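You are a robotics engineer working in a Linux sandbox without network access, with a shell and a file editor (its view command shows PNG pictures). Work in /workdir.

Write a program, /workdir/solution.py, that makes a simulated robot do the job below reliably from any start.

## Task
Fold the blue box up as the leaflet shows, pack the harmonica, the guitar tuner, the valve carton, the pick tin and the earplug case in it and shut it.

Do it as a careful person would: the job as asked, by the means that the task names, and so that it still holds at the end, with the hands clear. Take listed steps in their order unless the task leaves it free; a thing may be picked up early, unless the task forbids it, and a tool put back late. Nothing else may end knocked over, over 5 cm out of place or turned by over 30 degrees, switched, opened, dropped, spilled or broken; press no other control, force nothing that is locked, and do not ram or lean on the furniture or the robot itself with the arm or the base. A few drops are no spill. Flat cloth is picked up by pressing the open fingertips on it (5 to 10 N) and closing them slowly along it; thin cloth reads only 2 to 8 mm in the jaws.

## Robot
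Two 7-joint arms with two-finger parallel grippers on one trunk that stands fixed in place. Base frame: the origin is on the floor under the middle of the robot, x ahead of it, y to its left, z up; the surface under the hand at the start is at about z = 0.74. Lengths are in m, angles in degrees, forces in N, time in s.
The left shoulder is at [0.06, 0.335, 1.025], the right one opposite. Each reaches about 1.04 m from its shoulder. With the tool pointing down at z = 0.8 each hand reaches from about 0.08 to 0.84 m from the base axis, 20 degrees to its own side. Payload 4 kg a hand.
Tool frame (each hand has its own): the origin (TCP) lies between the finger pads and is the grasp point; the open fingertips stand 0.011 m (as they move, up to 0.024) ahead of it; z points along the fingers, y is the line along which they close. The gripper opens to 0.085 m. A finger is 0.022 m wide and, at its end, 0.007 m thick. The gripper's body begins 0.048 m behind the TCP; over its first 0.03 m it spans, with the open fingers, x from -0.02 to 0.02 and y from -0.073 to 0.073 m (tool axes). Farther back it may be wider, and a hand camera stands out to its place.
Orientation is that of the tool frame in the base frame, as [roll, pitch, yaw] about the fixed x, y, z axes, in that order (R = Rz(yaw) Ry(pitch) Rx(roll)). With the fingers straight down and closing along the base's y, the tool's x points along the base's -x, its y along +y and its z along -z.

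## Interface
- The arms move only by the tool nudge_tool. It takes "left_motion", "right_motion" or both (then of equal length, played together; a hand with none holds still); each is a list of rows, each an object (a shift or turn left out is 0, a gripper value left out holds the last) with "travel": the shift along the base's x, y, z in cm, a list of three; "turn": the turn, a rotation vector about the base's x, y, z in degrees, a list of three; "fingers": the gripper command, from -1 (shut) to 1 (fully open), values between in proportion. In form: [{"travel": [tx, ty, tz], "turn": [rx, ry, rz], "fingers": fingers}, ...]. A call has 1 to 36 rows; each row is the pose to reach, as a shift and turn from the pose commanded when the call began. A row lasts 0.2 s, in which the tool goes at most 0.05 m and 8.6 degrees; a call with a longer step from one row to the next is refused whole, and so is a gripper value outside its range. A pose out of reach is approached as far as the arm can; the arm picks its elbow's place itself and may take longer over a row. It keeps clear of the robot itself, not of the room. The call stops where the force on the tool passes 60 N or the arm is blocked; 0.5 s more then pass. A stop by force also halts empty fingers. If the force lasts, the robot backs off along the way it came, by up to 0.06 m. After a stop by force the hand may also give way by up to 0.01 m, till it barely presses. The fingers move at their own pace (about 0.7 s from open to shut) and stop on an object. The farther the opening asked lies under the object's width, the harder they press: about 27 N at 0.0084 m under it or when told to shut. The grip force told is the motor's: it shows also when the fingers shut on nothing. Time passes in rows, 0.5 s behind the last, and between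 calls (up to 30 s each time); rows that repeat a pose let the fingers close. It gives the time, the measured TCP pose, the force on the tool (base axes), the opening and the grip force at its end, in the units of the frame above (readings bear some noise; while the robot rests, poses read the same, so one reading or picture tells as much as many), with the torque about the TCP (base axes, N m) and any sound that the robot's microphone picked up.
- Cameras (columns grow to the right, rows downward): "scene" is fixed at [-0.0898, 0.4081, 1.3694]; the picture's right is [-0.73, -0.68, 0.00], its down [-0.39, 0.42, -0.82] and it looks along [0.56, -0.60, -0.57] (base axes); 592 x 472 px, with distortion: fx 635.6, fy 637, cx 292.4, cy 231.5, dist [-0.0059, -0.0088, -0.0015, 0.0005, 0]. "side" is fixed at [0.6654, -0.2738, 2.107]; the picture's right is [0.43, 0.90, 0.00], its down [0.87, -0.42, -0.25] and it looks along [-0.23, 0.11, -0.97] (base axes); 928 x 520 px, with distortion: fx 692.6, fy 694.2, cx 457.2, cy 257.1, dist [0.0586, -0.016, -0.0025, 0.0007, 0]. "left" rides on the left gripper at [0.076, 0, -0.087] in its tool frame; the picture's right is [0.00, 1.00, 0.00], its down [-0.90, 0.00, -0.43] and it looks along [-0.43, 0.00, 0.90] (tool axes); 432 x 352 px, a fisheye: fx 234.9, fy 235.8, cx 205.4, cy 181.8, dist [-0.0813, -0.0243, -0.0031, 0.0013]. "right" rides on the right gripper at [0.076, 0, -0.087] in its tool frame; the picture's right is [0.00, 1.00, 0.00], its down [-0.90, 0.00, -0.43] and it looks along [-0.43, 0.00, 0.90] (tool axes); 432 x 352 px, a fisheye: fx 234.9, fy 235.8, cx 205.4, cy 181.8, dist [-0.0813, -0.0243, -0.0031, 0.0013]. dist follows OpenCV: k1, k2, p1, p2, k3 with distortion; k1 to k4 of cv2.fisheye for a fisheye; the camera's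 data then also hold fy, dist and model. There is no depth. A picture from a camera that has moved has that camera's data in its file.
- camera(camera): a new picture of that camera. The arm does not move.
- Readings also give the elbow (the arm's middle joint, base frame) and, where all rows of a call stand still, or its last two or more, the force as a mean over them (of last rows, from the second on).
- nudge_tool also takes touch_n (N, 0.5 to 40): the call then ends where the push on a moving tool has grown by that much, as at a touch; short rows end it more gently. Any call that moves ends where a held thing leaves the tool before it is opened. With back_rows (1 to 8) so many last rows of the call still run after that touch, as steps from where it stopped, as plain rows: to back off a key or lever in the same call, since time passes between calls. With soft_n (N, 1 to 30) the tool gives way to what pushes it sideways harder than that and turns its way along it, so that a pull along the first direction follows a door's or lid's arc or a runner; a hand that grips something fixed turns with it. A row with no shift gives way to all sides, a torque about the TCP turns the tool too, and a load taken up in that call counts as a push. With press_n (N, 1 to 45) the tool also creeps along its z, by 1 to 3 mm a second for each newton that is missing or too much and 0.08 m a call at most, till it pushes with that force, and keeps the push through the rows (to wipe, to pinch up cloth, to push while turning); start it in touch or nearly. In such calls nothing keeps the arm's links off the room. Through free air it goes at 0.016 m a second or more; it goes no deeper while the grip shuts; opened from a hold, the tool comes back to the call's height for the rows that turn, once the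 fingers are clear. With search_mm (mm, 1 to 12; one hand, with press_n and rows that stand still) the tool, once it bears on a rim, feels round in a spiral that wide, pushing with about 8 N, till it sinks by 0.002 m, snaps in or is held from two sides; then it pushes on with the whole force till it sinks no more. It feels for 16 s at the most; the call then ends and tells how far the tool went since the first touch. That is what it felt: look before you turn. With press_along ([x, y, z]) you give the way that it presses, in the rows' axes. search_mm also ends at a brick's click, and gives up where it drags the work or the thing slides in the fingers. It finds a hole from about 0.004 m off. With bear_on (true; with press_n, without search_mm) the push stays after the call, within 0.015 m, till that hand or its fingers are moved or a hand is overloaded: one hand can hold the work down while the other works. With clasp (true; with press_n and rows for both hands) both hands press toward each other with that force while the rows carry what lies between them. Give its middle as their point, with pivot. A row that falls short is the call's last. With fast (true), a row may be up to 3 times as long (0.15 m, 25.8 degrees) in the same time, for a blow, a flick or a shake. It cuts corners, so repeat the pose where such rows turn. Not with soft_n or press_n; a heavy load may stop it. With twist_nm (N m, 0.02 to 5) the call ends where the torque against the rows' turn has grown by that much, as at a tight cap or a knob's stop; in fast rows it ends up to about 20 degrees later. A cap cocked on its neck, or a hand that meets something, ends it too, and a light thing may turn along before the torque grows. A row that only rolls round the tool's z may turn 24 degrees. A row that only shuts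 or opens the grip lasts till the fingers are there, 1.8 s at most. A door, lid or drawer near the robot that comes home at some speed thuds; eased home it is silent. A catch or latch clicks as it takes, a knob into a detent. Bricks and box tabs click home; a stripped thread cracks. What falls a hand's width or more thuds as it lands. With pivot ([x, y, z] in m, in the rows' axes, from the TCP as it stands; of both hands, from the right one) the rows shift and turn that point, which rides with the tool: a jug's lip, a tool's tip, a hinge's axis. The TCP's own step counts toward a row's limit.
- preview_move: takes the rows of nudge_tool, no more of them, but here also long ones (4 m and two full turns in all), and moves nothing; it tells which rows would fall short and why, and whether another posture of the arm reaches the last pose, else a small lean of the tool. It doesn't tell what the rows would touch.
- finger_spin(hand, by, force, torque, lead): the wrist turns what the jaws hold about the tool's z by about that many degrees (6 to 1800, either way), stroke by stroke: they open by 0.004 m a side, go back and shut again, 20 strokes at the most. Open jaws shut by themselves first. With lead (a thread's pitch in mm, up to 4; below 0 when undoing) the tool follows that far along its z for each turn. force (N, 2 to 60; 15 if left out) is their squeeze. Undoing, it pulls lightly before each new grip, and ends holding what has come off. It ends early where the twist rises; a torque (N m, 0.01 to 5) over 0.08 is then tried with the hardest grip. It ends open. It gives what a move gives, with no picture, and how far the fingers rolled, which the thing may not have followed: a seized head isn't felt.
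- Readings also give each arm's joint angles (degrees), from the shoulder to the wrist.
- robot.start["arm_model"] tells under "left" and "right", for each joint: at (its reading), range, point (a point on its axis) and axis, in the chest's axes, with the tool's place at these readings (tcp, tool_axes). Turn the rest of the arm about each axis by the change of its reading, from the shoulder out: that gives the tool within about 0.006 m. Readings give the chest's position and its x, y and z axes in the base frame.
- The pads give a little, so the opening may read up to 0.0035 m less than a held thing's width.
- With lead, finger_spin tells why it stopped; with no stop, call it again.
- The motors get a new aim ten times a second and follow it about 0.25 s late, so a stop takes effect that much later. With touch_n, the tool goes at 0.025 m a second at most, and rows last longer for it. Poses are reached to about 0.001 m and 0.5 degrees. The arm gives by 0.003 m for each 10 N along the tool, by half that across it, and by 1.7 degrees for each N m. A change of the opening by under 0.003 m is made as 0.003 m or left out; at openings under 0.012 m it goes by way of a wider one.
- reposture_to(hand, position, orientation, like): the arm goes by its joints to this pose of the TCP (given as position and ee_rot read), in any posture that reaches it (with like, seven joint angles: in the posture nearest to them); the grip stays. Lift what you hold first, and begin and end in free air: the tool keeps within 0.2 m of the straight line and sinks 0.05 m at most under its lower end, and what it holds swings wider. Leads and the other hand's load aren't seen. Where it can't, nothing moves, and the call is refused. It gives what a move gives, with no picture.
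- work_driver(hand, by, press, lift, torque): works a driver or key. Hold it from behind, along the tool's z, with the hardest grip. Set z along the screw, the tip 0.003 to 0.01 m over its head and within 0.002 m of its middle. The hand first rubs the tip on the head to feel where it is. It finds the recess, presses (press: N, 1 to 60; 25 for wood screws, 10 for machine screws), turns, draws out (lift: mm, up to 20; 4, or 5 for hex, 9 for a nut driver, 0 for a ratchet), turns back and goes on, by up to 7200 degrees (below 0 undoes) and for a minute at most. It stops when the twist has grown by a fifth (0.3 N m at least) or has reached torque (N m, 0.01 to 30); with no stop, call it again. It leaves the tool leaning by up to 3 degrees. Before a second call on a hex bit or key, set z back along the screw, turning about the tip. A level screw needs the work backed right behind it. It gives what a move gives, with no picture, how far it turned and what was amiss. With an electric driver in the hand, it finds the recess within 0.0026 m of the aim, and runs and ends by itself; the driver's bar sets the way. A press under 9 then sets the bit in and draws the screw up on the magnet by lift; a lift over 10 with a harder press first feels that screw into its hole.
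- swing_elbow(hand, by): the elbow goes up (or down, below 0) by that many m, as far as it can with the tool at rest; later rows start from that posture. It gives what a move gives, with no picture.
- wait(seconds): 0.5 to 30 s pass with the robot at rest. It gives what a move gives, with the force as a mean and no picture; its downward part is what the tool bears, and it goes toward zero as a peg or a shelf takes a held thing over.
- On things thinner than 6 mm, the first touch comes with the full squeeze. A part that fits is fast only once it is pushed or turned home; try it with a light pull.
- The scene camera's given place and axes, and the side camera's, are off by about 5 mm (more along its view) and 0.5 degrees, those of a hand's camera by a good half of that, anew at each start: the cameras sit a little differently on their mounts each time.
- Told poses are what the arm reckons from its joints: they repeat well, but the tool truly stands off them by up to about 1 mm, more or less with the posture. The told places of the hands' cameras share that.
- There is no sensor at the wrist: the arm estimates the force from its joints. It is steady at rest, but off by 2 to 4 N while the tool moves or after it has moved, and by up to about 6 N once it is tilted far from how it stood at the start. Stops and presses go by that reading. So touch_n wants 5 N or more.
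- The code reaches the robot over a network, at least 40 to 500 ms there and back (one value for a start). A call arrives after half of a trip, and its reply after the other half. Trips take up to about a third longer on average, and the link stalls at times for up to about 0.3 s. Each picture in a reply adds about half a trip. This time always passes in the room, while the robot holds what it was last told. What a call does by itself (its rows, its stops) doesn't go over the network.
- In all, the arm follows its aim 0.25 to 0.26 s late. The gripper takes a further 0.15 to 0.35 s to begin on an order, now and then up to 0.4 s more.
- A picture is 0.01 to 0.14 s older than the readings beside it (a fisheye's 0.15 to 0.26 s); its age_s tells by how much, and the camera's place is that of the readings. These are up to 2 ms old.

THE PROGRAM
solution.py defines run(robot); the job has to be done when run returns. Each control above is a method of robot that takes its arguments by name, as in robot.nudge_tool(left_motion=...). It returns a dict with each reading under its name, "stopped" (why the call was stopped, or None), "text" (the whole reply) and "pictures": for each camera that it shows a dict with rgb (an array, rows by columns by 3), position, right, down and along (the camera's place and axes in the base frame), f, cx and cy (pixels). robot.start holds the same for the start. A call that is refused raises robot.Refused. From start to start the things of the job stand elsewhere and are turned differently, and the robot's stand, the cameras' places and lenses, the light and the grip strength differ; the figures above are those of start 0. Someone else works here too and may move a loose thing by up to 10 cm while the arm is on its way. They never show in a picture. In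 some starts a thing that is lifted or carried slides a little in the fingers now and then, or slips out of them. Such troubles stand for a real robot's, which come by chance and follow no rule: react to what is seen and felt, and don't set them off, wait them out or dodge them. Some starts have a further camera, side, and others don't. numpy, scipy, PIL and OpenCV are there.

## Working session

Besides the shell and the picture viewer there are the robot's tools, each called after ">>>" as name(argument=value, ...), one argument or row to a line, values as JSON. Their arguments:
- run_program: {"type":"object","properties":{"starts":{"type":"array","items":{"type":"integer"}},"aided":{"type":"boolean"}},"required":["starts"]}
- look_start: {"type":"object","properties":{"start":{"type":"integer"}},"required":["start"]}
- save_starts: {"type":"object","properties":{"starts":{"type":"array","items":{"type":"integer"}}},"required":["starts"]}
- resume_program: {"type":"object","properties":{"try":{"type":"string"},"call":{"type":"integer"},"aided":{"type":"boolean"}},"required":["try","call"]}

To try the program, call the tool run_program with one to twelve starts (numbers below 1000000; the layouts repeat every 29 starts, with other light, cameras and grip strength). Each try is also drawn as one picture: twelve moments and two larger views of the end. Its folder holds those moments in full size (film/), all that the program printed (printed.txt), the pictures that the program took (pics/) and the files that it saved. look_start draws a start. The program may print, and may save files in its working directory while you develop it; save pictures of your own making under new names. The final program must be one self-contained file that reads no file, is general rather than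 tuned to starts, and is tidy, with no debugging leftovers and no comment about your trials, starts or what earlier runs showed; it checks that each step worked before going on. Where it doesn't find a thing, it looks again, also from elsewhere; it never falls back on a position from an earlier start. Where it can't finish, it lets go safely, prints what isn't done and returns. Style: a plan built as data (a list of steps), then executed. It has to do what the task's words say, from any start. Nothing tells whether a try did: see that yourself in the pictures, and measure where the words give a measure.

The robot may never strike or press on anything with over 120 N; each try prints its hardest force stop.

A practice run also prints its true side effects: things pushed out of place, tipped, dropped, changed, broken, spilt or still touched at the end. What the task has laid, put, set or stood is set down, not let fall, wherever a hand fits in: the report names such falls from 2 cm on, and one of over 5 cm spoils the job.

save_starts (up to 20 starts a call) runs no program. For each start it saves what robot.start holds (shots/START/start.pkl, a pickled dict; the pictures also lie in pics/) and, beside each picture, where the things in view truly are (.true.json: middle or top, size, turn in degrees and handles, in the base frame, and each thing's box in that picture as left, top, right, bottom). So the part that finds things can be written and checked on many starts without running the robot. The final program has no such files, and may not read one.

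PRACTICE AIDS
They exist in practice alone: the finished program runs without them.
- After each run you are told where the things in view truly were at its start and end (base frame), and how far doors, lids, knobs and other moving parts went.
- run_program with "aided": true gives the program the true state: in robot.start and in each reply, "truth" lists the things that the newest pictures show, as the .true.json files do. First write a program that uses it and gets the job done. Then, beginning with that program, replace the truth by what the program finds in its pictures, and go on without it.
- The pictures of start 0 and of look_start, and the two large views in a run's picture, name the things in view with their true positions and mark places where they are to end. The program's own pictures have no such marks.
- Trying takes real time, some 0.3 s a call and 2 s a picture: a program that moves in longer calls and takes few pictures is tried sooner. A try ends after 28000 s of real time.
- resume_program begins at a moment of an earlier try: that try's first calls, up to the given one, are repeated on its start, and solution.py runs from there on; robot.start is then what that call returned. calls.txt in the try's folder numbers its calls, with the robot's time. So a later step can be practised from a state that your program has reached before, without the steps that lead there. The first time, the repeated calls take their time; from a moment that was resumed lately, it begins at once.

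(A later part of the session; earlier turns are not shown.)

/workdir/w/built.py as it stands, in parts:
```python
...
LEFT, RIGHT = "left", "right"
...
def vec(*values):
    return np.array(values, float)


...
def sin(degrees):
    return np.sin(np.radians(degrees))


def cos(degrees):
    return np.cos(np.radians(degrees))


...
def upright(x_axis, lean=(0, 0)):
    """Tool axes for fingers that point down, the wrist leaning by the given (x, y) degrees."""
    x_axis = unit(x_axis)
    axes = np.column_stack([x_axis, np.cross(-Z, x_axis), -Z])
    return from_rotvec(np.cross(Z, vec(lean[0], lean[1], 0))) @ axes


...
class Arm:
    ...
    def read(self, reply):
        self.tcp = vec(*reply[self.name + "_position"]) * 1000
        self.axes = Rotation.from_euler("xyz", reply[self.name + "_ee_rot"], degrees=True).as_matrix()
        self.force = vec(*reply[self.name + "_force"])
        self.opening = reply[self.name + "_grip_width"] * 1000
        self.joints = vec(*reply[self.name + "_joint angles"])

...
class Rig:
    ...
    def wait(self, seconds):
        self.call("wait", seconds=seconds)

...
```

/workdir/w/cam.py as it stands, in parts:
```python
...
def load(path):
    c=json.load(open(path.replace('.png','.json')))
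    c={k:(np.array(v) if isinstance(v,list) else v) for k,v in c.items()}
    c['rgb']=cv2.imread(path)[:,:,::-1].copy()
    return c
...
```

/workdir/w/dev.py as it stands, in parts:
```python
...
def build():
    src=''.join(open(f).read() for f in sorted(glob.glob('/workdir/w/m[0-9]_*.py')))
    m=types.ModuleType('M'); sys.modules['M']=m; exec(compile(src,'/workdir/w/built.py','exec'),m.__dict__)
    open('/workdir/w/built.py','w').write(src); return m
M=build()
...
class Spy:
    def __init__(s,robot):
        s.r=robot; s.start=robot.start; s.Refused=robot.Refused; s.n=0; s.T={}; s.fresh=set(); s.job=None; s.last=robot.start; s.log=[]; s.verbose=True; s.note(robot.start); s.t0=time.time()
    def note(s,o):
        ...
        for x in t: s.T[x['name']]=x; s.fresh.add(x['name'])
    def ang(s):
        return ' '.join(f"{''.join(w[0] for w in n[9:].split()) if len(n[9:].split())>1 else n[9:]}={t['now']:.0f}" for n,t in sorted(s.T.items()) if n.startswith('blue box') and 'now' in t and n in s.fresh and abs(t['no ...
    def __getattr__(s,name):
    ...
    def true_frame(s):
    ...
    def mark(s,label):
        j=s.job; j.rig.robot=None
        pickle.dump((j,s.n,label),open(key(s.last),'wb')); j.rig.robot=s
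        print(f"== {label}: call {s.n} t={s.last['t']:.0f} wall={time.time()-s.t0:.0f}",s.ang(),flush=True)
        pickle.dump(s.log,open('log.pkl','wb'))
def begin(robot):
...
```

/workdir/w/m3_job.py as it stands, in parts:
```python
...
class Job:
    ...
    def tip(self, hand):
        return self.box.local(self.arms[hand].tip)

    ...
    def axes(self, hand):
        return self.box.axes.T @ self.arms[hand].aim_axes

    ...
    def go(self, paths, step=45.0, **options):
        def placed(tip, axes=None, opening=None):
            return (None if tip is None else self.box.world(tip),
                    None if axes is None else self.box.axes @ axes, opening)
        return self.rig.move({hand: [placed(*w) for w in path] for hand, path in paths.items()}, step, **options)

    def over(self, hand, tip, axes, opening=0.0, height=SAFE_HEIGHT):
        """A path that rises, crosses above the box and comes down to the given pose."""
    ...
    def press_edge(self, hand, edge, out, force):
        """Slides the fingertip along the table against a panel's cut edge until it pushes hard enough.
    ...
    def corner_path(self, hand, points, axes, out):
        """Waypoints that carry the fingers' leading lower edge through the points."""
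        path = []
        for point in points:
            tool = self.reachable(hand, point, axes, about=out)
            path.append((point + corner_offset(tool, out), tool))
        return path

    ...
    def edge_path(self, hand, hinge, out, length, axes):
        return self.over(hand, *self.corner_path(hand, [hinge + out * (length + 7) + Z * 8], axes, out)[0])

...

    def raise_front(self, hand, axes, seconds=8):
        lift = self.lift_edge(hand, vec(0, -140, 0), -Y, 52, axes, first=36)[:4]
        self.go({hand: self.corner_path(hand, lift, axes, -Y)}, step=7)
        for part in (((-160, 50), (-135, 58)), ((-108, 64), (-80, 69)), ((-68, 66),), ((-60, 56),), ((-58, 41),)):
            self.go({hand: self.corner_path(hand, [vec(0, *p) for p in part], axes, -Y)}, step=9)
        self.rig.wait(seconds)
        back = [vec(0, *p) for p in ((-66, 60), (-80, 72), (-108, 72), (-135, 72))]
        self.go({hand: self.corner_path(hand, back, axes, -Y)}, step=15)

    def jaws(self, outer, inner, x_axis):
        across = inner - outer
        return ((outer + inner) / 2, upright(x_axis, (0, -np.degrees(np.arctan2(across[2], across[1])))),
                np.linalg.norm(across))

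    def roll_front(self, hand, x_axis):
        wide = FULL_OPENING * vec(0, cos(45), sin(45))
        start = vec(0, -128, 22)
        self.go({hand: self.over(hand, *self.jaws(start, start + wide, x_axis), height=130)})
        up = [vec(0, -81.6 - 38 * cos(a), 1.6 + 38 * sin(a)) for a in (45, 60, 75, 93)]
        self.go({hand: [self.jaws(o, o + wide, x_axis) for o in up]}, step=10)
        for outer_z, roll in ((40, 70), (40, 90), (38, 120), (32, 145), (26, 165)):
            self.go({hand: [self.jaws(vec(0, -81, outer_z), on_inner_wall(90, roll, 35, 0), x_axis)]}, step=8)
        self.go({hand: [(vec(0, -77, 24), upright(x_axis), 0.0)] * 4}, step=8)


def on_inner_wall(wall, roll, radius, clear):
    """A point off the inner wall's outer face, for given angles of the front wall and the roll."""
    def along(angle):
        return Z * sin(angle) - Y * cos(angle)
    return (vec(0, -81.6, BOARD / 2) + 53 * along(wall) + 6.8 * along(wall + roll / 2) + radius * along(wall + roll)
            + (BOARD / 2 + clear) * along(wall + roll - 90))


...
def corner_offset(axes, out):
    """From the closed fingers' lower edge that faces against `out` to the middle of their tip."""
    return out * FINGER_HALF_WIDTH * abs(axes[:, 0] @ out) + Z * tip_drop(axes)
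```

>>> run_program(
  starts=[1],
  aided=true,
)

```text
start 1: the program ran to its end; ended at 259 s after 93 calls; force stops 0; side effects: spares box is still touched; picture: runs/021_start1/film.png
truly, at the start (base frame, m): blue box middle [0.434, -0.176, 0.741], turned -176.0 degrees; harmonica middle [0.406, 0.305, 0.749], turned 7.0 degrees; blue box inside top [0.434, -0.178, 0.743], turned -176.0 degrees; guitar tuner middle [0.484, 0.14, 0.748], turned -130.0 degrees; valve carton middle [0.27, 0.057, 0.752], turned -149.0 degrees; pick tin middle [0.391, 0.123, 0.749], turned -12.0 degrees; earplug case middle [0.267, 0.257, 0.749], turned -154.0 degrees; orange t-shirt middle [0.615, 0.445, 0.778], its own corners (two of the hem, then the upper outer ends) [[0.603, 0.426, 0.745], [0.612, 0.477, 0.746], [0.585, 0.533, 0.745], [0.676, 0.395, 0.745]], the middle of its top edge [0.608, 0.47, 0.813], 18% lying open; card tray middle [0.615, 0.455, 0.762], turned -90.0 degrees; blue box front wall middle [0.426, -0.068, 0.741], turned to -0.0 degrees (shut 90.0, open 0.0); blue box wall top middle [0.424, -0.038, 0.741], turned to -0.0 degrees (shut 90.0, open 0.0); folded orange t-shirt middle [0.363, 0.49, 0.771], turned -89.0 degrees; blue box inner wall middle [0.422, -0.009, 0.741], turned to -0.0 degrees (shut 90.0, open 0.0); blue box left front ear middle [0.549, -0.06, 0.741], turned to -0.0 degrees (shut 90.0, open 0.0); blue box left side middle [0.557, -0.167, 0.741], turned to 0.0 degrees (shut 90.0, open 0.0); folded orange t-shirt middle [0.373, 0.495, 0.75], turned -91.0 degrees
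truly, at the end (base frame, m): blue box middle [0.438, -0.178, 0.741], turned -177.0 degrees; harmonica middle [0.406, 0.305, 0.749], turned 7.0 degrees; blue box inside top [0.438, -0.18, 0.743], turned -177.0 degrees; guitar tuner middle [0.484, 0.14, 0.748], turned -130.0 degrees; valve carton middle [0.27, 0.057, 0.752], turned -149.0 degrees; pick tin middle [0.391, 0.123, 0.749], turned -12.0 degrees; earplug case middle [0.267, 0.257, 0.749], turned -154.0 degrees; blue box back wall middle [0.444, -0.286, 0.742], turned to 0.3 degrees (shut 90.0, open 0.0); blue box left back ear middle [0.511, -0.253, 0.769], turned to 87.6 degrees (shut 90.0, open 0.0); blue box right back ear middle [0.374, -0.26, 0.77], turned to 88.9 degrees (shut 90.0, open 0.0); blue box inner wall middle [0.431, -0.043, 0.787], turned to 72.7 degrees (shut 90.0, open 0.0); blue box left side middle [0.536, -0.173, 0.768], turned to 87.8 degrees (shut 90.0, open 0.0); blue box right side middle [0.34, -0.184, 0.768], turned to 86.1 degrees (shut 90.0, open 0.0); blue box right front ear middle [0.365, -0.103, 0.77], turned to 88.4 degrees (shut 90.0, open 0.0); blue box front wall middle [0.432, -0.071, 0.75], turned to 17.9 degrees (shut 90.0, open 0.0); blue box left front ear middle [0.502, -0.094, 0.769], turned to 85.9 degrees (shut 90.0, open 0.0)
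truly, parts that move: blue box front wall turns from 90 (shut) to 0 (open) degrees: -0 at the start, -0.2 to 65.3 on the way, 17.9 at the end; blue box wall top turns from 90 (shut) to 0 (open) degrees: -0 at the start, -0 to 18.1 on the way, 6 at the end; blue box inner wall turns from 90 (shut) to 0 (open) degrees: -0 at the start, -0 to 129.8 on the way, 72.7 at the end; blue box left front ear turns from 90 (shut) to 0 (open) degrees: -0 at the start, -27.9 to 145.3 on the way, 85.9 at the end; blue box left side turns from 90 (shut) to 0 (open) degrees: 0 at the start, 0 to 146.2 on the way, 87.8 at the end; blue box right front ear turns from 90 (shut) to 0 (open) degrees: -0 at the start, -20.3 to 149 on the way, 88.4 at the end; blue box right side turns from 90 (shut) to 0 (open) degrees: 0 at the start, 0 to 143.5 on the way, 86.1 at the end; blue box back wall turns from 90 (shut) to 0 (open) degrees: -0 at the start, -0 to 0.3 on the way, 0.3 at the end
lbe=88 ls=81 rbe=89 rfe=88 rs=80
68  L[  -1.4 -193.5   31.2] F[  1 -15   8] box[-0.6  0.4]-0 iw=21 lbe=88 lfe=86 ls=81 rbe=89 rs=80 wt=15
69  L[  -1.9 -208.8   31.7] F[2 0 0] box[-0.6  0.4]-0 iw=5 lbe=88 ls=81 rbe=89 rfe=88 rs=80 wt=1
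70  L[   0.  -209.4    3.6] F[0 1 2] box[-0.6  0.4]-0 iw=5 lbe=88 ls=81 rbe=89 rfe=88 rs=80 wt=1
71  L[  -0.8 -209.4   -0.4] F[-1  0  6] box[-0.6  0.4]-0 iw=5 lbe=88 ls=81 rbe=89 rfe=88 rs=80 wt=1
72  L[  -1.6 -203.1   -0.8] F[ 1 -9  8] box[-0.6  0.4]-0 iw=5 lbe=88 ls=81 rbe=89 rfe=88 rs=80 wt=1
73  L[  -1.4 -194.2   25. ] F[  0 -12   4] box[-0.6  0.4]-0 iw=20 lbe=88 lfe=86 ls=81 rbe=89 rs=80 wt=14
74  L[  -1.1 -147.8   59. ] F[-1 -3  1] box[-0.6  0.4]-0 fw=12 iw=65 lbe=88 lfe=86 ls=81 rbe=89 rs=80 wt=18
75  L[ -1.  -91.4  70.3] F[-1 -1  2] box[-0.6  0.4]-0 fw=47 iw=84 lbe=88 lfe=86 rbe=89 rfe=88 rs=80 wt=18
76  L[ -0.3 -79.   67. ] F[-1 -1  3] box[-0.6  0.4]-0 fw=54 iw=89 lbe=88 lfe=86 rbe=89 rfe=88 rs=80 wt=18
77  L[ -0.6 -68.1  61.6] F[1 0 8] box[-0.6  0.4]-0 fw=63 iw=92 lbe=88 lfe=95 rbe=89 rfe=97 rs=81 wt=17
78  L[ -0.7 -65.2  54. ] F[ 3 -1 21] box[-0.6  0.4]-0 fw=65 iw=102 lbe=88 lfe=100 rbe=89 rfe=102 rs=91 wt=17
79  box[-0.6  0.4]-0 fw=65 iw=103 lbe=88 lfe=92 rbe=89 rfe=95 rs=91 wt=17
80  L[  -0.4 -145.4   73.6] F[-1  1  1] box[-0.6  0.4]-0 fw=21 iw=64 lbe=88 ls=88 rbe=89 rfe=87 rs=86 wt=7
== front: call 82 t=240 wall=286 fw=21 iw=64 lbe=88 ls=88 rbe=89 rfe=87 rs=86 wt=7
83  L[ -1.7 -94.4  57.5] F[ 1  2 12] w81.9 box[ 0.4 -0.2]-0 iw=105 lbe=88 lfe=86 ls=88 rbe=89 rfe=87 wt=8
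84  L[ -0.3 -49.6  71.4] F[ 1 -1  1] w85.7 box[ 0.4 -0.2]-0 fw=23 iw=130 lbe=88 lfe=87 ls=88 rbe=89 rfe=87 wt=14
85  L[ -0.3 -63.4  58.1] F[ 3 -1  2] w49.1 box[ 0.4 -0.2]-0 fw=16 iw=130 lbe=88 lfe=86 ls=88 rbe=89 rfe=88 wt=13
86  L[ -0.3 -61.2  52. ] F[2 0 1] w44.3 box[ 0.4 -0.2]-0 fw=18 iw=126 lbe=88 lfe=86 ls=88 rbe=89 rfe=88 wt=12
87  L[  0.6 -62.9  40.1] F[1 0 1] w36.3 box[ 0.4 -0.2]-0 fw=18 iw=73 lbe=88 lfe=86 ls=88 rbe=89 rfe=88 wt=6
88  L[  0.9 -67.4  30.6] F[0 0 1] w27.3 box[ 0.4 -0.2]-0 fw=18 iw=73 lbe=88 lfe=86 ls=88 rbe=89 rfe=88 wt=6
89  L[  0.7 -73.   24.4] F[-1  1  0] w17.2 box[ 0.4 -0.2]-0 fw=18 iw=73 lbe=88 lfe=86 ls=88 rbe=89 rfe=88 wt=6
90  L[  0.4 -77.2  24.1] F[ 1  1 -1] box[ 0.4 -0.2]-0 fw=18 iw=73 lbe=88 lfe=86 ls=88 rbe=89 rfe=88 wt=6
91  L[  1.2 -77.8  94.4] F[1 1 1] w39.9 box[ 0.4 -0.2]-0 fw=18 iw=73 lbe=88 lfe=86 ls=88 rbe=89 rfe=88 rs=86
== roll: call 93 t=259 wall=315 fw=18 iw=73 lbe=88 lfe=86 ls=88 rbe=89 rfe=88 rs=86
```

```bash
cd /workdir; grep -E "^==|stop|reach" runs/021_start1/printed.txt | cut -c1-200; python3 - <<'E'
import pickle
L=pickle.load(open('/workdir/runs/021_start1/log.pkl','rb'))
for i,(n,kw,o,a) in enumerate(L):
    t={x['name'][9:]:x['now'] for x in o.get('truth',[]) if 'now' in x}
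    if 8<i<62: print(i,n[:5],round(o['t']),' '.join(f"{''.join(w[0] for w in k.split())}={v:.0f}" for k,v in sorted(t.items()) if abs(v)>1))
E
```

```text
== near: call 20 t=70 wall=69 rbe=-8 rfe=-8 rs=86
== far: call 36 t=124 wall=129 lbe=-13 lfe=-13 ls=87 rfe=-8 rs=86
== ear2: call 46 t=161 wall=175 lfe=-13 ls=82 rbe=89 rfe=-8 rs=80
== ears: call 60 t=203 wall=228 lbe=88 ls=81 rbe=89 rfe=88 rs=80
== front: call 82 t=240 wall=286 fw=21 iw=64 lbe=88 ls=88 rbe=89 rfe=87 rs=86 wt=7
== roll: call 93 t=259 wall=315 fw=18 iw=73 lbe=88 lfe=86 ls=88 rbe=89 rfe=88 rs=86
9 nudge 31 rs=6
10 nudge 32 rs=6
11 nudge 33 rs=6
12 nudge 35 rs=6
13 nudge 36 rs=6
14 nudge 39 rs=54
15 nudge 41 rbe=-8 rfe=-8 rs=140
16 wait 67 rbe=-20 rfe=-20 rs=144
17 nudge 68 rbe=-8 rfe=-8 rs=86
18 nudge 70 rbe=-8 rfe=-8 rs=86
19 nudge 78 rfe=-8 rs=86
20 nudge 80 rfe=-8 rs=86
21 nudge 80 rfe=-8 rs=86
22 nudge 81 rfe=-8 rs=86
23 nudge 83 rfe=-8 rs=86
24 nudge 86 ls=33 rfe=-8 rs=86
25 nudge 87 ls=11 rfe=-8 rs=86
26 nudge 88 ls=11 rfe=-8 rs=86
27 nudge 89 ls=11 rfe=-8 rs=86
28 nudge 90 ls=11 rfe=-8 rs=86
29 nudge 91 ls=11 rfe=-8 rs=86
30 nudge 94 ls=61 rfe=-8 rs=86
31 nudge 96 lbe=-10 lfe=-10 ls=141 rfe=-8 rs=86
32 wait 122 lbe=-28 lfe=-28 ls=146 rfe=-8 rs=86
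33 nudge 124 lbe=-13 lfe=-13 ls=87 rfe=-8 rs=86
34 nudge 130 lbe=-13 ls=87 rfe=-8 rs=86
35 nudge 133 lbe=149 lfe=-13 ls=83 rfe=-8 rs=85
36 wait 142 lbe=148 lfe=-13 ls=82 rfe=-8 rs=85
37 nudge 144 lbe=88 lfe=-13 ls=82 rfe=-8 rs=85
38 nudge 147 ls=82 rbe=-8 rfe=-8 rs=85
39 nudge 150 lbe=88 ls=82 rbe=150 rfe=-8 rs=81
40 wait 159 lbe=88 ls=82 rbe=150 rfe=-8 rs=81
41 nudge 161 lfe=-13 ls=82 rbe=89 rfe=-8 rs=80
42 nudge 164 rbe=89 rfe=-8 rs=80
43 nudge 167 lbe=88 ls=82 rbe=89 rfe=-8 rs=80
44 nudge 168 lbe=88 ls=82 rbe=89 rfe=-8 rs=80
45 nudge 171 lbe=88 lfe=-13 ls=82 rbe=89 rs=80
46 nudge 174 lbe=88 lfe=145 ls=81 rbe=89 rs=80
47 wait 183 lbe=88 lfe=145 ls=81 rbe=89 rs=80
48 nudge 185 lbe=88 lfe=86 ls=81 rbe=89 rs=80
49 nudge 188 lbe=88 lfe=86 ls=81 rbe=89 rfe=-8 rs=80
50 nudge 192 lbe=88 lfe=86 ls=81 rbe=89 rfe=149 rs=81
51 wait 200 lbe=88 lfe=86 ls=81 rbe=89 rfe=149 rs=81
52 nudge 203 lbe=88 ls=81 rbe=89 rfe=88 rs=80
53 nudge 208 lbe=88 ls=81 rbe=89 rfe=88 rs=80
54 nudge 209 lbe=88 ls=81 rbe=89 rfe=88 rs=80
55 nudge 210 lbe=88 ls=81 rbe=89 rfe=88 rs=80
56 nudge 212 lbe=88 ls=81 rbe=89 rfe=88 rs=80
57 nudge 215 iw=21 lbe=88 lfe=86 ls=81 rbe=89 rs=80 wt=15
58 nudge 215 iw=5 lbe=88 ls=81 rbe=89 rfe=88 rs=80
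59 nudge 216 iw=5 lbe=88 ls=81 rbe=89 rfe=88 rs=80
60 nudge 218 iw=5 lbe=88 ls=81 rbe=89 rfe=88 rs=80
61 nudge 219 iw=5 lbe=88 ls=81 rbe=89 rfe=88 rs=80
```

```bash
cd /workdir/w; python3 - <<'E'
s=open('m3_job.py').read()
a=s.index('    def raise_front'); b=s.index('    def jaws')
s=s[:a]+'''    def raise_front(self, hand, axes, seconds=8):
        length = 110.0
        strain = self.press_edge(hand, vec(0, -81.6 - length, 0), -Y, 11.0)
        met = self.tip(hand) - corner_offset(self.axes(hand), -Y)
        hinge, depth = met + Y * length, strain[1] - 81.6 - length - met[1]

        def edge(a, radius=length):
            return hinge + radius * (Z * sin(a) - Y * cos(a))
        for part in ((2, 4, 7, 10), (14, 18, 22), (26, 30, 35, 40)):
            self.go({hand: self.corner_path(hand, [edge(a, length - depth) for a in part], axes, -Y)}, step=6)
        self.go({hand: [(self.tip(hand) - Y * 35,)] + self.corner_path(hand, [edge(0) - Y * 7 + Z * 2], axes, -Y)}, step=25)
        lift = [edge(a) + Y * ahead - Z * under for a, ahead, under in
                ((10, 1, 17), (16, 1, 18), (23, 1, 18), (31, 0, 17), (42, 0, 15), (55, 0, 14))]
        self.go({hand: self.corner_path(hand, lift, axes, -Y)}, step=9)
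        for part in (((-108, 72), (-84, 70)), ((-76, 70),), ((-66, 63),), ((-62, 49),)):
            self.go({hand: self.corner_path(hand, [vec(0, *p) for p in part], axes, -Y)}, step=9)
        self.rig.wait(seconds)
        back = [vec(0, *p) for p in ((-68, 62), (-80, 72), (-108, 72), (-135, 72))]
        self.go({hand: self.corner_path(hand, back, axes, -Y)}, step=15)

'''+s[b:]
open('m3_job.py','w').write(s)
E
cat > ../solution.py <<'E'
import sys; sys.path.insert(0,'/workdir/w')
from dev import *
globals().update({k:v for k,v in M.__dict__.items() if not k.startswith('__')})
def run(robot):
    s,j,label=begin(robot)
    def look(): s.camera(camera='side'); j.box=s.true_frame()
    ax=upright(Y,(0,-2))
    j.go({LEFT:j.edge_path(LEFT,vec(0,-140,0),-Y,52,ax)}); s.camera(camera='side'); s.camera(camera='scene'); s.camera(camera='left')
    j.raise_front(LEFT,ax); look(); s.camera(camera='scene'); s.mark('front')
    j.roll_front(LEFT,-X)
    j.go({LEFT:[(None,None,40)]*3+[(j.tip(LEFT)+Z*70,)]}); look(); s.camera(camera='left'); s.mark('roll')
E
```

```text
(no output)
```

>>> resume_program(
  try="021_start1",
  call=60,
  aided=true,
)

```text
start 1: the program ran to its end; ended at 259 s after 31 calls; force stops 0; side effects: spares box is still touched; picture: runs/022_start1/film.png
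truly, at the start (base frame, m): blue box middle [0.434, -0.176, 0.741], turned -176.0 degrees; harmonica middle [0.406, 0.305, 0.749], turned 7.0 degrees; blue box inside top [0.434, -0.178, 0.743], turned -176.0 degrees; guitar tuner middle [0.484, 0.14, 0.748], turned -130.0 degrees; valve carton middle [0.27, 0.057, 0.752], turned -149.0 degrees; pick tin middle [0.391, 0.123, 0.749], turned -12.0 degrees; earplug case middle [0.267, 0.257, 0.749], turned -154.0 degrees; orange t-shirt middle [0.615, 0.445, 0.778], its own corners (two of the hem, then the upper outer ends) [[0.603, 0.426, 0.745], [0.612, 0.477, 0.746], [0.585, 0.533, 0.745], [0.676, 0.395, 0.745]], the middle of its top edge [0.608, 0.47, 0.813], 18% lying open; card tray middle [0.615, 0.455, 0.762], turned -90.0 degrees; blue box front wall middle [0.426, -0.068, 0.741], turned to -0.0 degrees (shut 90.0, open 0.0); blue box wall top middle [0.424, -0.038, 0.741], turned to -0.0 degrees (shut 90.0, open 0.0); folded orange t-shirt middle [0.363, 0.49, 0.771], turned -89.0 degrees; blue box inner wall middle [0.422, -0.009, 0.741], turned to -0.0 degrees (shut 90.0, open 0.0); blue box left front ear middle [0.549, -0.06, 0.741], turned to -0.0 degrees (shut 90.0, open 0.0); blue box left side middle [0.557, -0.167, 0.741], turned to 0.0 degrees (shut 90.0, open 0.0); folded orange t-shirt middle [0.373, 0.495, 0.75], turned -91.0 degrees
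truly, at the end (base frame, m): blue box middle [0.438, -0.178, 0.741], turned -177.0 degrees; harmonica middle [0.406, 0.305, 0.749], turned 7.0 degrees; blue box inside top [0.438, -0.179, 0.743], turned -177.0 degrees; guitar tuner middle [0.484, 0.14, 0.748], turned -130.0 degrees; valve carton middle [0.27, 0.057, 0.752], turned -149.0 degrees; pick tin middle [0.391, 0.123, 0.749], turned -12.0 degrees; earplug case middle [0.267, 0.257, 0.749], turned -154.0 degrees; blue box back wall middle [0.444, -0.286, 0.742], turned to 0.3 degrees (shut 90.0, open 0.0); blue box right back ear middle [0.371, -0.26, 0.772], turned to 88.9 degrees (shut 90.0, open 0.0); blue box left back ear middle [0.514, -0.253, 0.772], turned to 87.6 degrees (shut 90.0, open 0.0); blue box left side middle [0.539, -0.172, 0.768], turned to 80.8 degrees (shut 90.0, open 0.0); blue box right side middle [0.337, -0.183, 0.768], turned to 80.4 degrees (shut 90.0, open 0.0); blue box right front ear middle [0.362, -0.103, 0.773], turned to 88.4 degrees (shut 90.0, open 0.0); blue box left front ear middle [0.505, -0.093, 0.772], turned to 85.8 degrees (shut 90.0, open 0.0); blue box front wall middle [0.432, -0.07, 0.744], turned to 4.7 degrees (shut 90.0, open 0.0); blue box wall top middle [0.431, -0.041, 0.748], turned to 31.7 degrees (shut 90.0, open 0.0)
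truly, parts that move: blue box front wall turns from 90 (shut) to 0 (open) degrees: -0 at the start, -0 to 23.2 on the way, 4.7 at the end; blue box wall top turns from 90 (shut) to 0 (open) degrees: -0 at the start, -0 to 41.2 on the way, 31.7 at the end; blue box inner wall turns from 90 (shut) to 0 (open) degrees: -0 at the start, -1.6 to 14.1 on the way, -0.5 at the end; blue box left front ear turns from 90 (shut) to 0 (open) degrees: -0 at the start, -27.9 to 145.3 on the way, 85.8 at the end; blue box left side turns from 90 (shut) to 0 (open) degrees: 0 at the start, 0 to 146.2 on the way, 80.8 at the end; blue box right front ear turns from 90 (shut) to 0 (open) degrees: -0 at the start, -20.3 to 149 on the way, 88.4 at the end; blue box right side turns from 90 (shut) to 0 (open) degrees: 0 at the start, 0 to 143.5 on the way, 80.4 at the end; blue box back wall turns from 90 (shut) to 0 (open) degrees: -0 at the start, -0 to 0.3 on the way, 0.3 at the end
r ears
61  L[  -0.2 -210.1    9.3] F[-1  1  1] box[0.4 0.4]-0 lbe=88 ls=81 rbe=89 rfe=88 rs=80
65  L[  -0.1 -209.1    4. ] F[-1  0  0] box[-0.6  0.4]-0 lbe=88 ls=81 rbe=89 rfe=88 rs=80
66  L[  -0.6 -208.9   -0.7] F[1 0 6] box[-0.6  0.4]-0 lbe=88 ls=81 rbe=89 rfe=88 rs=80
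67  L[  -1.5 -204.    -0.8] F[  2 -13  10] box[-0.6  0.4]-0 lbe=88 ls=81 rbe=89 rfe=88 rs=80
68  L[  -1.7 -202.2   14.6] F[  2 -12   2] box[-0.6  0.4]-0 fw=3 iw=5 lbe=88 ls=81 rbe=89 rfe=88 rs=80 wt=5
69  L[  -1.7 -194.1   35.9] F[  2 -11   2] box[-0.6  0.4]-0 fw=6 iw=14 lbe=88 lfe=86 ls=81 rbe=89 rs=80 wt=15
70  L[  -1.6 -170.2   63.3] F[0 0 1] box[-0.6  0.4]-0 iw=-2 lbe=88 lfe=86 ls=81 rbe=89 rs=80 wt=5
71  L[  -0.8 -211.1    0.9] F[0 1 1] box[-0.6  0.4]-0 iw=-2 lbe=88 ls=81 rbe=89 rfe=88 rs=80 wt=5
72  L[  -1.6 -159.4   74.8] F[ 0 -2  0] box[-0.6  0.4]-0 fw=23 iw=14 lbe=88 lfe=86 ls=81 rbe=89 rs=80 wt=38
73  L[  0.1 -94.4  70.3] F[0 1 1] box[-0.6  0.4]-0 fw=6 lbe=88 lfe=86 rbe=89 rfe=88 rs=80 wt=41
74  L[  0.1 -87.2  69.9] F[0 0 0] box[-0.6  0.4]-0 fw=6 lbe=88 lfe=86 rbe=89 rfe=88 rs=80 wt=41
75  L[ -0.2 -76.7  63.6] F[1 0 2] box[-0.6  0.4]-0 fw=6 lbe=88 lfe=86 rbe=89 rfe=88 rs=80 wt=41
76  L[  0.6 -73.   49.6] F[0 0 0] box[-0.6  0.4]-0 fw=6 lbe=88 lfe=86 rbe=89 rfe=88 rs=80 wt=41
77  box[-0.6  0.4]-0 fw=6 lbe=88 lfe=86 rbe=89 rfe=88 rs=80 wt=41
78  L[   0.6 -146.2   72.1] F[-1  1  0] box[-0.6  0.4]-0 fw=6 lbe=88 ls=81 rbe=89 rfe=88 rs=80 wt=41
== front: call 80 t=240 wall=46 fw=6 lbe=88 ls=81 rbe=89 rfe=88 rs=80 wt=41
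81  L[  0.7 -98.1  51.8] F[2 0 1] w85.3 box[0.  0.4]-0 lbe=88 lfe=86 rbe=89 rfe=88 rs=80 wt=33
82  L[  0.5 -49.   70.2] F[ 1 -1 -1] w85.3 box[0.  0.4]-0 fw=5 lbe=88 lfe=86 ls=81 rbe=89 rfe=88 rs=80 wt=32
83  L[  0.6 -63.   56.6] F[ 1 -1 -1] w49.1 box[0.  0.4]-0 fw=5 lbe=88 lfe=86 rbe=89 rfe=88 rs=80 wt=32
84  L[  0.2 -60.8  50.8] F[1 0 0] w44.3 box[0.  0.4]-0 fw=5 lbe=88 lfe=86 rbe=89 rfe=88 rs=80 wt=32
85  L[  0.7 -62.6  39.8] F[1 1 0] w36.3 box[0.  0.4]-0 fw=5 lbe=88 lfe=86 rbe=89 rfe=88 rs=80 wt=32
86  L[  0.6 -67.4  30.2] F[0 0 1] w27.3 box[0.  0.4]-0 fw=5 lbe=88 lfe=86 rbe=89 rfe=88 rs=80 wt=32
87  L[  0.1 -72.5  23.9] F[0 1 0] w17.2 box[0.  0.4]-0 fw=5 lbe=88 lfe=86 rbe=89 rfe=88 rs=80 wt=32
88  L[  0.5 -76.9  23.7] F[1 0 0] box[0.  0.4]-0 fw=5 lbe=88 lfe=86 rbe=89 rfe=88 rs=80 wt=32
89  L[  1.1 -76.9  93.6] F[-1  0  1] w39.9 box[0.  0.4]-0 fw=5 lbe=88 lfe=86 ls=81 rbe=89 rfe=88 rs=80
== roll: call 91 t=258 wall=68 fw=5 lbe=88 lfe=86 ls=81 rbe=89 rfe=88 rs=80 wt=32
```

```bash
cd /workdir/w; python3 - <<'E'
s=open('m3_job.py').read()
a=s.index('    def raise_front'); b=s.index('    def jaws')
s=s[:a]+'''    def raise_front(self, hand, axes, seconds=6):
        hinge, length = vec(0, -138.5, 0), 54.0
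        strain = self.press_edge(hand, hinge - Y * length, -Y, 14.0)
        arc = [hinge + length * (Z * sin(a) - Y * cos(a)) + strain for a in range(4, 53, 4)]
        self.go({hand: self.corner_path(hand, arc, axes, -Y)}, step=4.5)
        self.go({hand: [(self.tip(hand) - Y * 32,)] + self.corner_path(hand, [hinge - Y * (length + 5) + Z * 2], axes, -Y)}, step=25)
        lift = [on_inner_wall(wall, roll, 51, 0) + vec(0, 2.5, -20) for wall, roll in ((0, 26), (0, 42), (8, 52), (20, 58))]
        self.go({hand: self.corner_path(hand, lift, axes, -Y)}, step=8)
        lift = [on_inner_wall(wall, 60, 30, -2) for wall in (34, 50, 70, 90)]
        self.go({hand: self.corner_path(hand, lift, axes, -Y)}, step=9)
        self.rig.wait(seconds)
        back = [on_inner_wall(wall, roll, 30, 0) for wall, roll in ((75, 50), (60, 40), (45, 28), (38, 10))]
        self.go({hand: self.corner_path(hand, back, axes, -Y)}, step=20)

    def crease_top(self, hand, axes, seconds=8):
        self.go({hand: self.corner_path(hand, [vec(0, -150, 53)], axes, -Y)}, step=20)
        up = [vec(0, -81.6 - 68 * cos(a), 1.6 + 68 * sin(a)) for a in (50, 60, 70, 80, 94)]
        self.go({hand: self.corner_path(hand, up, axes, -Y)}, step=9)
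        for part in (((-69, 67),), ((-63, 58),), ((-61, 47),), ((-60, 41),)):
            self.go({hand: self.corner_path(hand, [vec(0, *p) for p in part], axes, -Y)}, step=6)
        self.rig.wait(seconds)
        back = [vec(0, *p) for p in ((-68, 62), (-80, 70), (-108, 68), (-135, 68))]
        self.go({hand: self.corner_path(hand, back, axes, -Y)}, step=15)

'''+s[b:]
open('m3_job.py','w').write(s)
E
sed -i "s/    j.roll_front(LEFT,-X)/    j.crease_top(LEFT,ax); look(); s.mark('top')\n    j.roll_front(LEFT,-X)/" ../solution.py
```

```text
(no output)
```

>>> resume_program(
  try="021_start1",
  call=60,
  aided=true,
)

```text
start 1: the program ran to its end; ended at 271 s after 35 calls; force stops 1, the hardest at 60 N; side effects: spares box is still touched; spares box inner is still touched; picture: runs/023_start1/film.png
truly, at the start (base frame, m): blue box middle [0.434, -0.176, 0.741], turned -176.0 degrees; harmonica middle [0.406, 0.305, 0.749], turned 7.0 degrees; blue box inside top [0.434, -0.178, 0.743], turned -176.0 degrees; guitar tuner middle [0.484, 0.14, 0.748], turned -130.0 degrees; valve carton middle [0.27, 0.057, 0.752], turned -149.0 degrees; pick tin middle [0.391, 0.123, 0.749], turned -12.0 degrees; earplug case middle [0.267, 0.257, 0.749], turned -154.0 degrees; orange t-shirt middle [0.615, 0.445, 0.778], its own corners (two of the hem, then the upper outer ends) [[0.603, 0.426, 0.745], [0.612, 0.477, 0.746], [0.585, 0.533, 0.745], [0.676, 0.395, 0.745]], the middle of its top edge [0.608, 0.47, 0.813], 18% lying open; card tray middle [0.615, 0.455, 0.762], turned -90.0 degrees; blue box front wall middle [0.426, -0.068, 0.741], turned to -0.0 degrees (shut 90.0, open 0.0); blue box wall top middle [0.424, -0.038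, 0.741], turned to -0.0 degrees (shut 90.0, open 0.0); folded orange t-shirt middle [0.363, 0.49, 0.771], turned -89.0 degrees; blue box inner wall middle [0.422, -0.009, 0.741], turned to -0.0 degrees (shut 90.0, open 0.0); blue box left front ear middle [0.549, -0.06, 0.741], turned to -0.0 degrees (shut 90.0, open 0.0); blue box left side middle [0.557, -0.167, 0.741], turned to 0.0 degrees (shut 90.0, open 0.0); folded orange t-shirt middle [0.373, 0.495, 0.75], turned -91.0 degrees
truly, at the end (base frame, m): blue box middle [0.439, -0.179, 0.741], turned -177.0 degrees; harmonica middle [0.406, 0.305, 0.749], turned 7.0 degrees; blue box inside top [0.439, -0.181, 0.743], turned -177.0 degrees; guitar tuner middle [0.484, 0.14, 0.748], turned -130.0 degrees; valve carton middle [0.27, 0.057, 0.752], turned -149.0 degrees; pick tin middle [0.391, 0.123, 0.749], turned -12.0 degrees; earplug case middle [0.267, 0.257, 0.749], turned -154.0 degrees; blue box inner wall middle [0.433, -0.08, 0.812], turned to 50.3 degrees (shut 90.0, open 0.0); blue box wall top middle [0.433, -0.065, 0.788], turned to 21.5 degrees (shut 90.0, open 0.0); blue box back wall middle [0.445, -0.287, 0.742], turned to 0.0 degrees (shut 90.0, open 0.0); blue box left back ear middle [0.514, -0.254, 0.772], turned to 87.6 degrees (shut 90.0, open 0.0); blue box right back ear middle [0.372, -0.261, 0.772], turned to 88.8 degrees (shut 90.0, open 0.0); blue box front wall middle [0.434, -0.082, 0.763], turned to 53.9 degrees (shut 90.0, open 0.0); blue box left front ear middle [0.505, -0.095, 0.772], turned to 85.7 degrees (shut 90.0, open 0.0); blue box right front ear middle [0.364, -0.103, 0.772], turned to 85.8 degrees (shut 90.0, open 0.0); blue box left side middle [0.539, -0.173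, 0.768], turned to 82.5 degrees (shut 90.0, open 0.0)
truly, parts that move: blue box front wall turns from 90 (shut) to 0 (open) degrees: -0 at the start, -0.1 to 97.6 on the way, 53.9 at the end; blue box wall top turns from 90 (shut) to 0 (open) degrees: -0 at the start, -0 to 41.7 on the way, 21.5 at the end; blue box inner wall turns from 90 (shut) to 0 (open) degrees: -0 at the start, -0 to 89.4 on the way, 50.3 at the end; blue box left front ear turns from 90 (shut) to 0 (open) degrees: -0 at the start, -0 to 132.3 on the way, 85.7 at the end; blue box left side turns from 90 (shut) to 0 (open) degrees: 0 at the start, 0 to 82.5 on the way, 82.5 at the end; blue box back wall turns from 90 (shut) to 0 (open) degrees: 0.2 at the start, 0 to 0.4 on the way, 0 at the end; blue box right front ear turns from 90 (shut) to 0 (open) degrees: 88.4 at the start, 85.8 to 139.6 on the way, 85.8 at the end; blue box right back ear turns from 90 (shut) to 0 (open) degrees: 89 at the start, 88.8 to 89 on the way, 88.8 at the end
 L[ -0.9 -61.5  77.8] F[-1  0  2] box[-0.6  0.4]-0 fw=86 iw=52 lbe=88 lfe=89 rbe=89 rfe=89 rs=80 wt=15
72  box[-0.6  0.4]-0 fw=87 iw=52 lbe=88 lfe=89 rbe=89 rfe=89 rs=80 wt=15
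73  L[  -0.4 -160.2   60.8] F[1 1 1] box[-0.6  0.4]-0 fw=48 iw=27 lbe=88 ls=81 rbe=89 rfe=88 rs=80 wt=5
== front: call 75 t=232 wall=43 fw=48 iw=27 lbe=88 lfe=86 ls=81 rbe=89 rs=80 wt=5
76  L[  -0.7 -160.3   54. ] F[0 1 1] box[-0.2  0.4]-0 fw=48 iw=27 lbe=88 lfe=86 ls=81 rbe=89 rs=80 wt=5
77  L[ -0.6 -87.9  70.8] F[0 0 1] box[-0.2  0.4]-0 fw=89 iw=29 lbe=88 lfe=89 rbe=89 rfe=89 rs=80 wt=6
78  L[ -0.7 -81.   69. ] F[ 1 -2  3] box[-0.2  0.4]-0 fw=92 iw=35 lbe=88 lfe=104 rbe=89 rfe=103 rs=80 wt=10
79  L[ -0.4 -74.3  63.6] F[ 1 -4  9] box[-0.2  0.4]-0 fw=94 iw=51 lbe=88 lfe=122 rbe=89 rfe=122 rs=80 wt=18
80  L[ -0.7 -69.6  59.5] F[ 2 -3 18] box[-0.2  0.4]-0 fw=97 iw=49 lbe=88 lfe=128 rbe=89 rfe=140 rs=79 wt=31
81  L[ -0.9 -68.7  58.9] F[ 5 -7 27] box[-0.2  0.4]-0 fw=97 iw=41 lbe=88 lfe=130 rbe=89 rfe=138 rs=78 wt=39
82  box[-0.2  0.4]-0 fw=98 iw=37 lbe=88 lfe=132 rbe=89 rfe=134 rs=76 wt=42
83  L[  -0.4 -146.    69.2] F[0 0 1] box[-0.2  0.4]-0 fw=56 iw=28 lbe=88 ls=76 rbe=89 rfe=88 rs=76 wt=22
== top: call 84 t=252 wall=64 fw=56 iw=28 lbe=88 ls=76 rbe=89 rfe=88 rs=76 wt=22
85  L[ -0.  -97.9  52.2] F[1 0 0] w85.3 box[ 0.4 -0.2]-0 fw=56 iw=28 lbe=88 lfe=86 rbe=89 rfe=88 rs=76 wt=22
86  L[ -0.8 -50.6  69.8] F[ 1 -5 -1] w85.3 box[ 0.4 -0.2]-0 fw=92 iw=27 lbe=88 lfe=96 rbe=89 rfe=96 rs=76 wt=20
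87  L[ -0.1 -69.4  59.3] F[ 3 -9  2] w62.8 box[ 0.4 -0.2]-0 fw=75 iw=52 lbe=88 lfe=86 rbe=89 rfe=88 rs=76 wt=20
88  L[ -0.3 -67.9  51.1] F[ 1 -9  0] w57.5 box[ 0.4 -0.2]-0 fw=75 iw=71 lbe=88 lfe=86 rbe=89 rfe=88 rs=76 wt=20
89  L[ -0.2 -58.8  47.6] F[0 3 3] w54.8 box[ 0.4 -0.2]-0 fw=87 iw=80 lbe=88 lfe=104 rbe=89 rfe=104 rs=79 wt=15
90  L[ -0.2 -59.   43.5] F[ 0  6 10] w53.1 box[ 0.4 -0.2]-0 fw=89 iw=83 lbe=88 lfe=107 rbe=89 rfe=107 rs=80 wt=13
91  L[ -0.1 -61.7  44.2] F[ 3  0 20] w52.1 box[ 0.4 -0.2]-0 fw=87 iw=86 lbe=88 lfe=104 rbe=89 rfe=105 rs=80 wt=13
92  L[ -0.4 -72.5  41.6] F[ 4  0 19] w52.5 box[-0.6 -0.2]-0 fw=73 iw=89 lbe=88 lfe=86 rbe=89 rfe=86 rs=82 wt=18
93  L[ -3.3 -70.6  85.9] F[-1  2  5] w39.9 box[-0.6  0.8]-0 fw=54 iw=50 lbe=88 lfe=86 ls=82 rbe=89 rfe=86 wt=21 stops so far: 1, the hardest at 60 N stopped in row 5 (right hand): the force on the tool passed its limit at 60 N (the readings are from after the
== roll: call 95 t=270 wall=87 fw=54 iw=50 lbe=88 lfe=86 ls=82 rbe=89 rfe=86 wt=22
```

```bash
cd /workdir/w; python3 - <<'E'
s=open('m3_job.py').read()
a=s.index('    def raise_front'); b=s.index('    def jaws')
s=s[:a]+'''    def nudge_side(self, hand, sx, axes):
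        out = X * sx
        spot = lambda x: self.corner_path(hand, [vec(x * sx, -20, 32)], axes, out)[0]
        self.go({hand: self.over(hand, *spot(118), height=80) + [spot(104)]})
        self.go({hand: [spot(94)] * 6 + [spot(108)]}, step=6)

    def crease_roll(self, hand, axes, seconds=8):
        hinge, length = vec(0, -138.5, 0), 54.0

        def follow(points, step):
            self.go({hand: self.corner_path(hand, [vec(0, *p) for p in points], axes, -Y)}, step=step)
        strain = self.press_edge(hand, hinge - Y * length, -Y, 14.0)
        arc = [hinge + length * (Z * sin(a) - Y * cos(a)) + strain for a in range(4, 53, 4)]
        self.go({hand: self.corner_path(hand, arc, axes, -Y)}, step=4.5)
        self.go({hand: [(self.tip(hand) - Y * 32,)] + self.corner_path(hand, [hinge - Y * (length + 5) + Z * 2], axes, -Y)}, step=25)
        follow(((-185, 3), (-177, 15), (-169, 22), (-162, 25)), 8)
        follow(((-153, 20), (-146, 12)), 6)
        for point in ((-137, 12), (-131, 22), (-126, 25), (-122, 19), (-120, 6)):
            follow([point], 5)
        self.rig.wait(seconds)
        follow(((-128, 18), (-138, 22), (-152, 20)), 12)

    def raise_front(self, hand, axes, seconds=6):
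        hinge, length = vec(0, -81.6, 0), 58.5
        strain = self.press_edge(hand, hinge - Y * length, -Y, 11.0)
        for part in ((5, 12, 20), (30, 45), (60, 75, 86)):
            arc = [hinge + np.interp(a, (0, 50), (length, 53)) * (Z * sin(a) - Y * cos(a)) - Z * np.interp(a, (0, 55, 80), (0, 0, 10))
                   + strain * np.interp(a, (20, 60, 80), (1, 0.3, 0)) for a in part]
            self.go({hand: self.corner_path(hand, arc, axes, -Y)}, step=6)
        self.rig.wait(seconds)
        self.go({hand: self.corner_path(hand, [vec(0, -135, 35)], axes, -Y)}, step=15)

'''+s[b:]
a=s.index('        up = [vec(0, -81.6 - 38'); b=s.index('def on_inner_wall')
s=s[:a]+'''        up = [vec(0, -81.6, 1.6) + 38 * vec(0, -cos(a), sin(a)) for a in (45, 60, 75, 88)]
        self.go({hand: [self.jaws(o, o + wide, x_axis) for o in up]}, step=10)
        for outer_z, roll in ((40, 85), (40, 100), (38, 120), (34, 145), (28, 165)):
            self.go({hand: [self.jaws(vec(0, -82.5, outer_z), on_inner_wall(90, roll, 32, 0), x_axis)]}, step=8)
        self.go({hand: [(vec(0, -78, 24), upright(x_axis), 0.0)] * 4}, step=8)


'''+s[b:]
open('m3_job.py','w').write(s)
s=open('dev.py').read()
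s=s.replace("def ang(s):","def ang(s,skip=()):").replace("and abs(t['now'])>0.6)","and abs(t['now'])>0.6 and not any(k in n for k in s.skip))").replace("s.verbose=True;","s.verbose=True; s.skip=();")
open('dev.py','w').write(s)
E
cat > ../solution.py <<'E'
import sys; sys.path.insert(0,'/workdir/w')
from dev import *
globals().update({k:v for k,v in M.__dict__.items() if not k.startswith('__')})
def run(robot):
    s,j,label=begin(robot); s.skip=('back ear',)
    def look(): s.camera(camera='side'); j.box=s.true_frame()
    ax=upright(Y,(0,-2)); s.verbose=False
    j.nudge_side(LEFT,1,upright(-X)); j.nudge_side(LEFT,-1,upright(-X))
    j.go({LEFT:j.edge_path(LEFT,vec(0,-140,0),-Y,52,ax)}); s.camera(camera='side'); s.camera(camera='scene'); s.camera(camera='left')
    s.mark('nudged'); s.verbose=True
    j.crease_roll(LEFT,ax); look(); s.camera(camera='scene'); s.mark('creased')
    j.raise_front(LEFT,ax); look(); s.mark('front')
    j.roll_front(LEFT,-X)
    j.go({LEFT:[(None,None,40)]*3+[(j.tip(LEFT)+Z*70,)]}); look(); s.camera(camera='left'); s.mark('roll')
E
```

```text
(no output)
```

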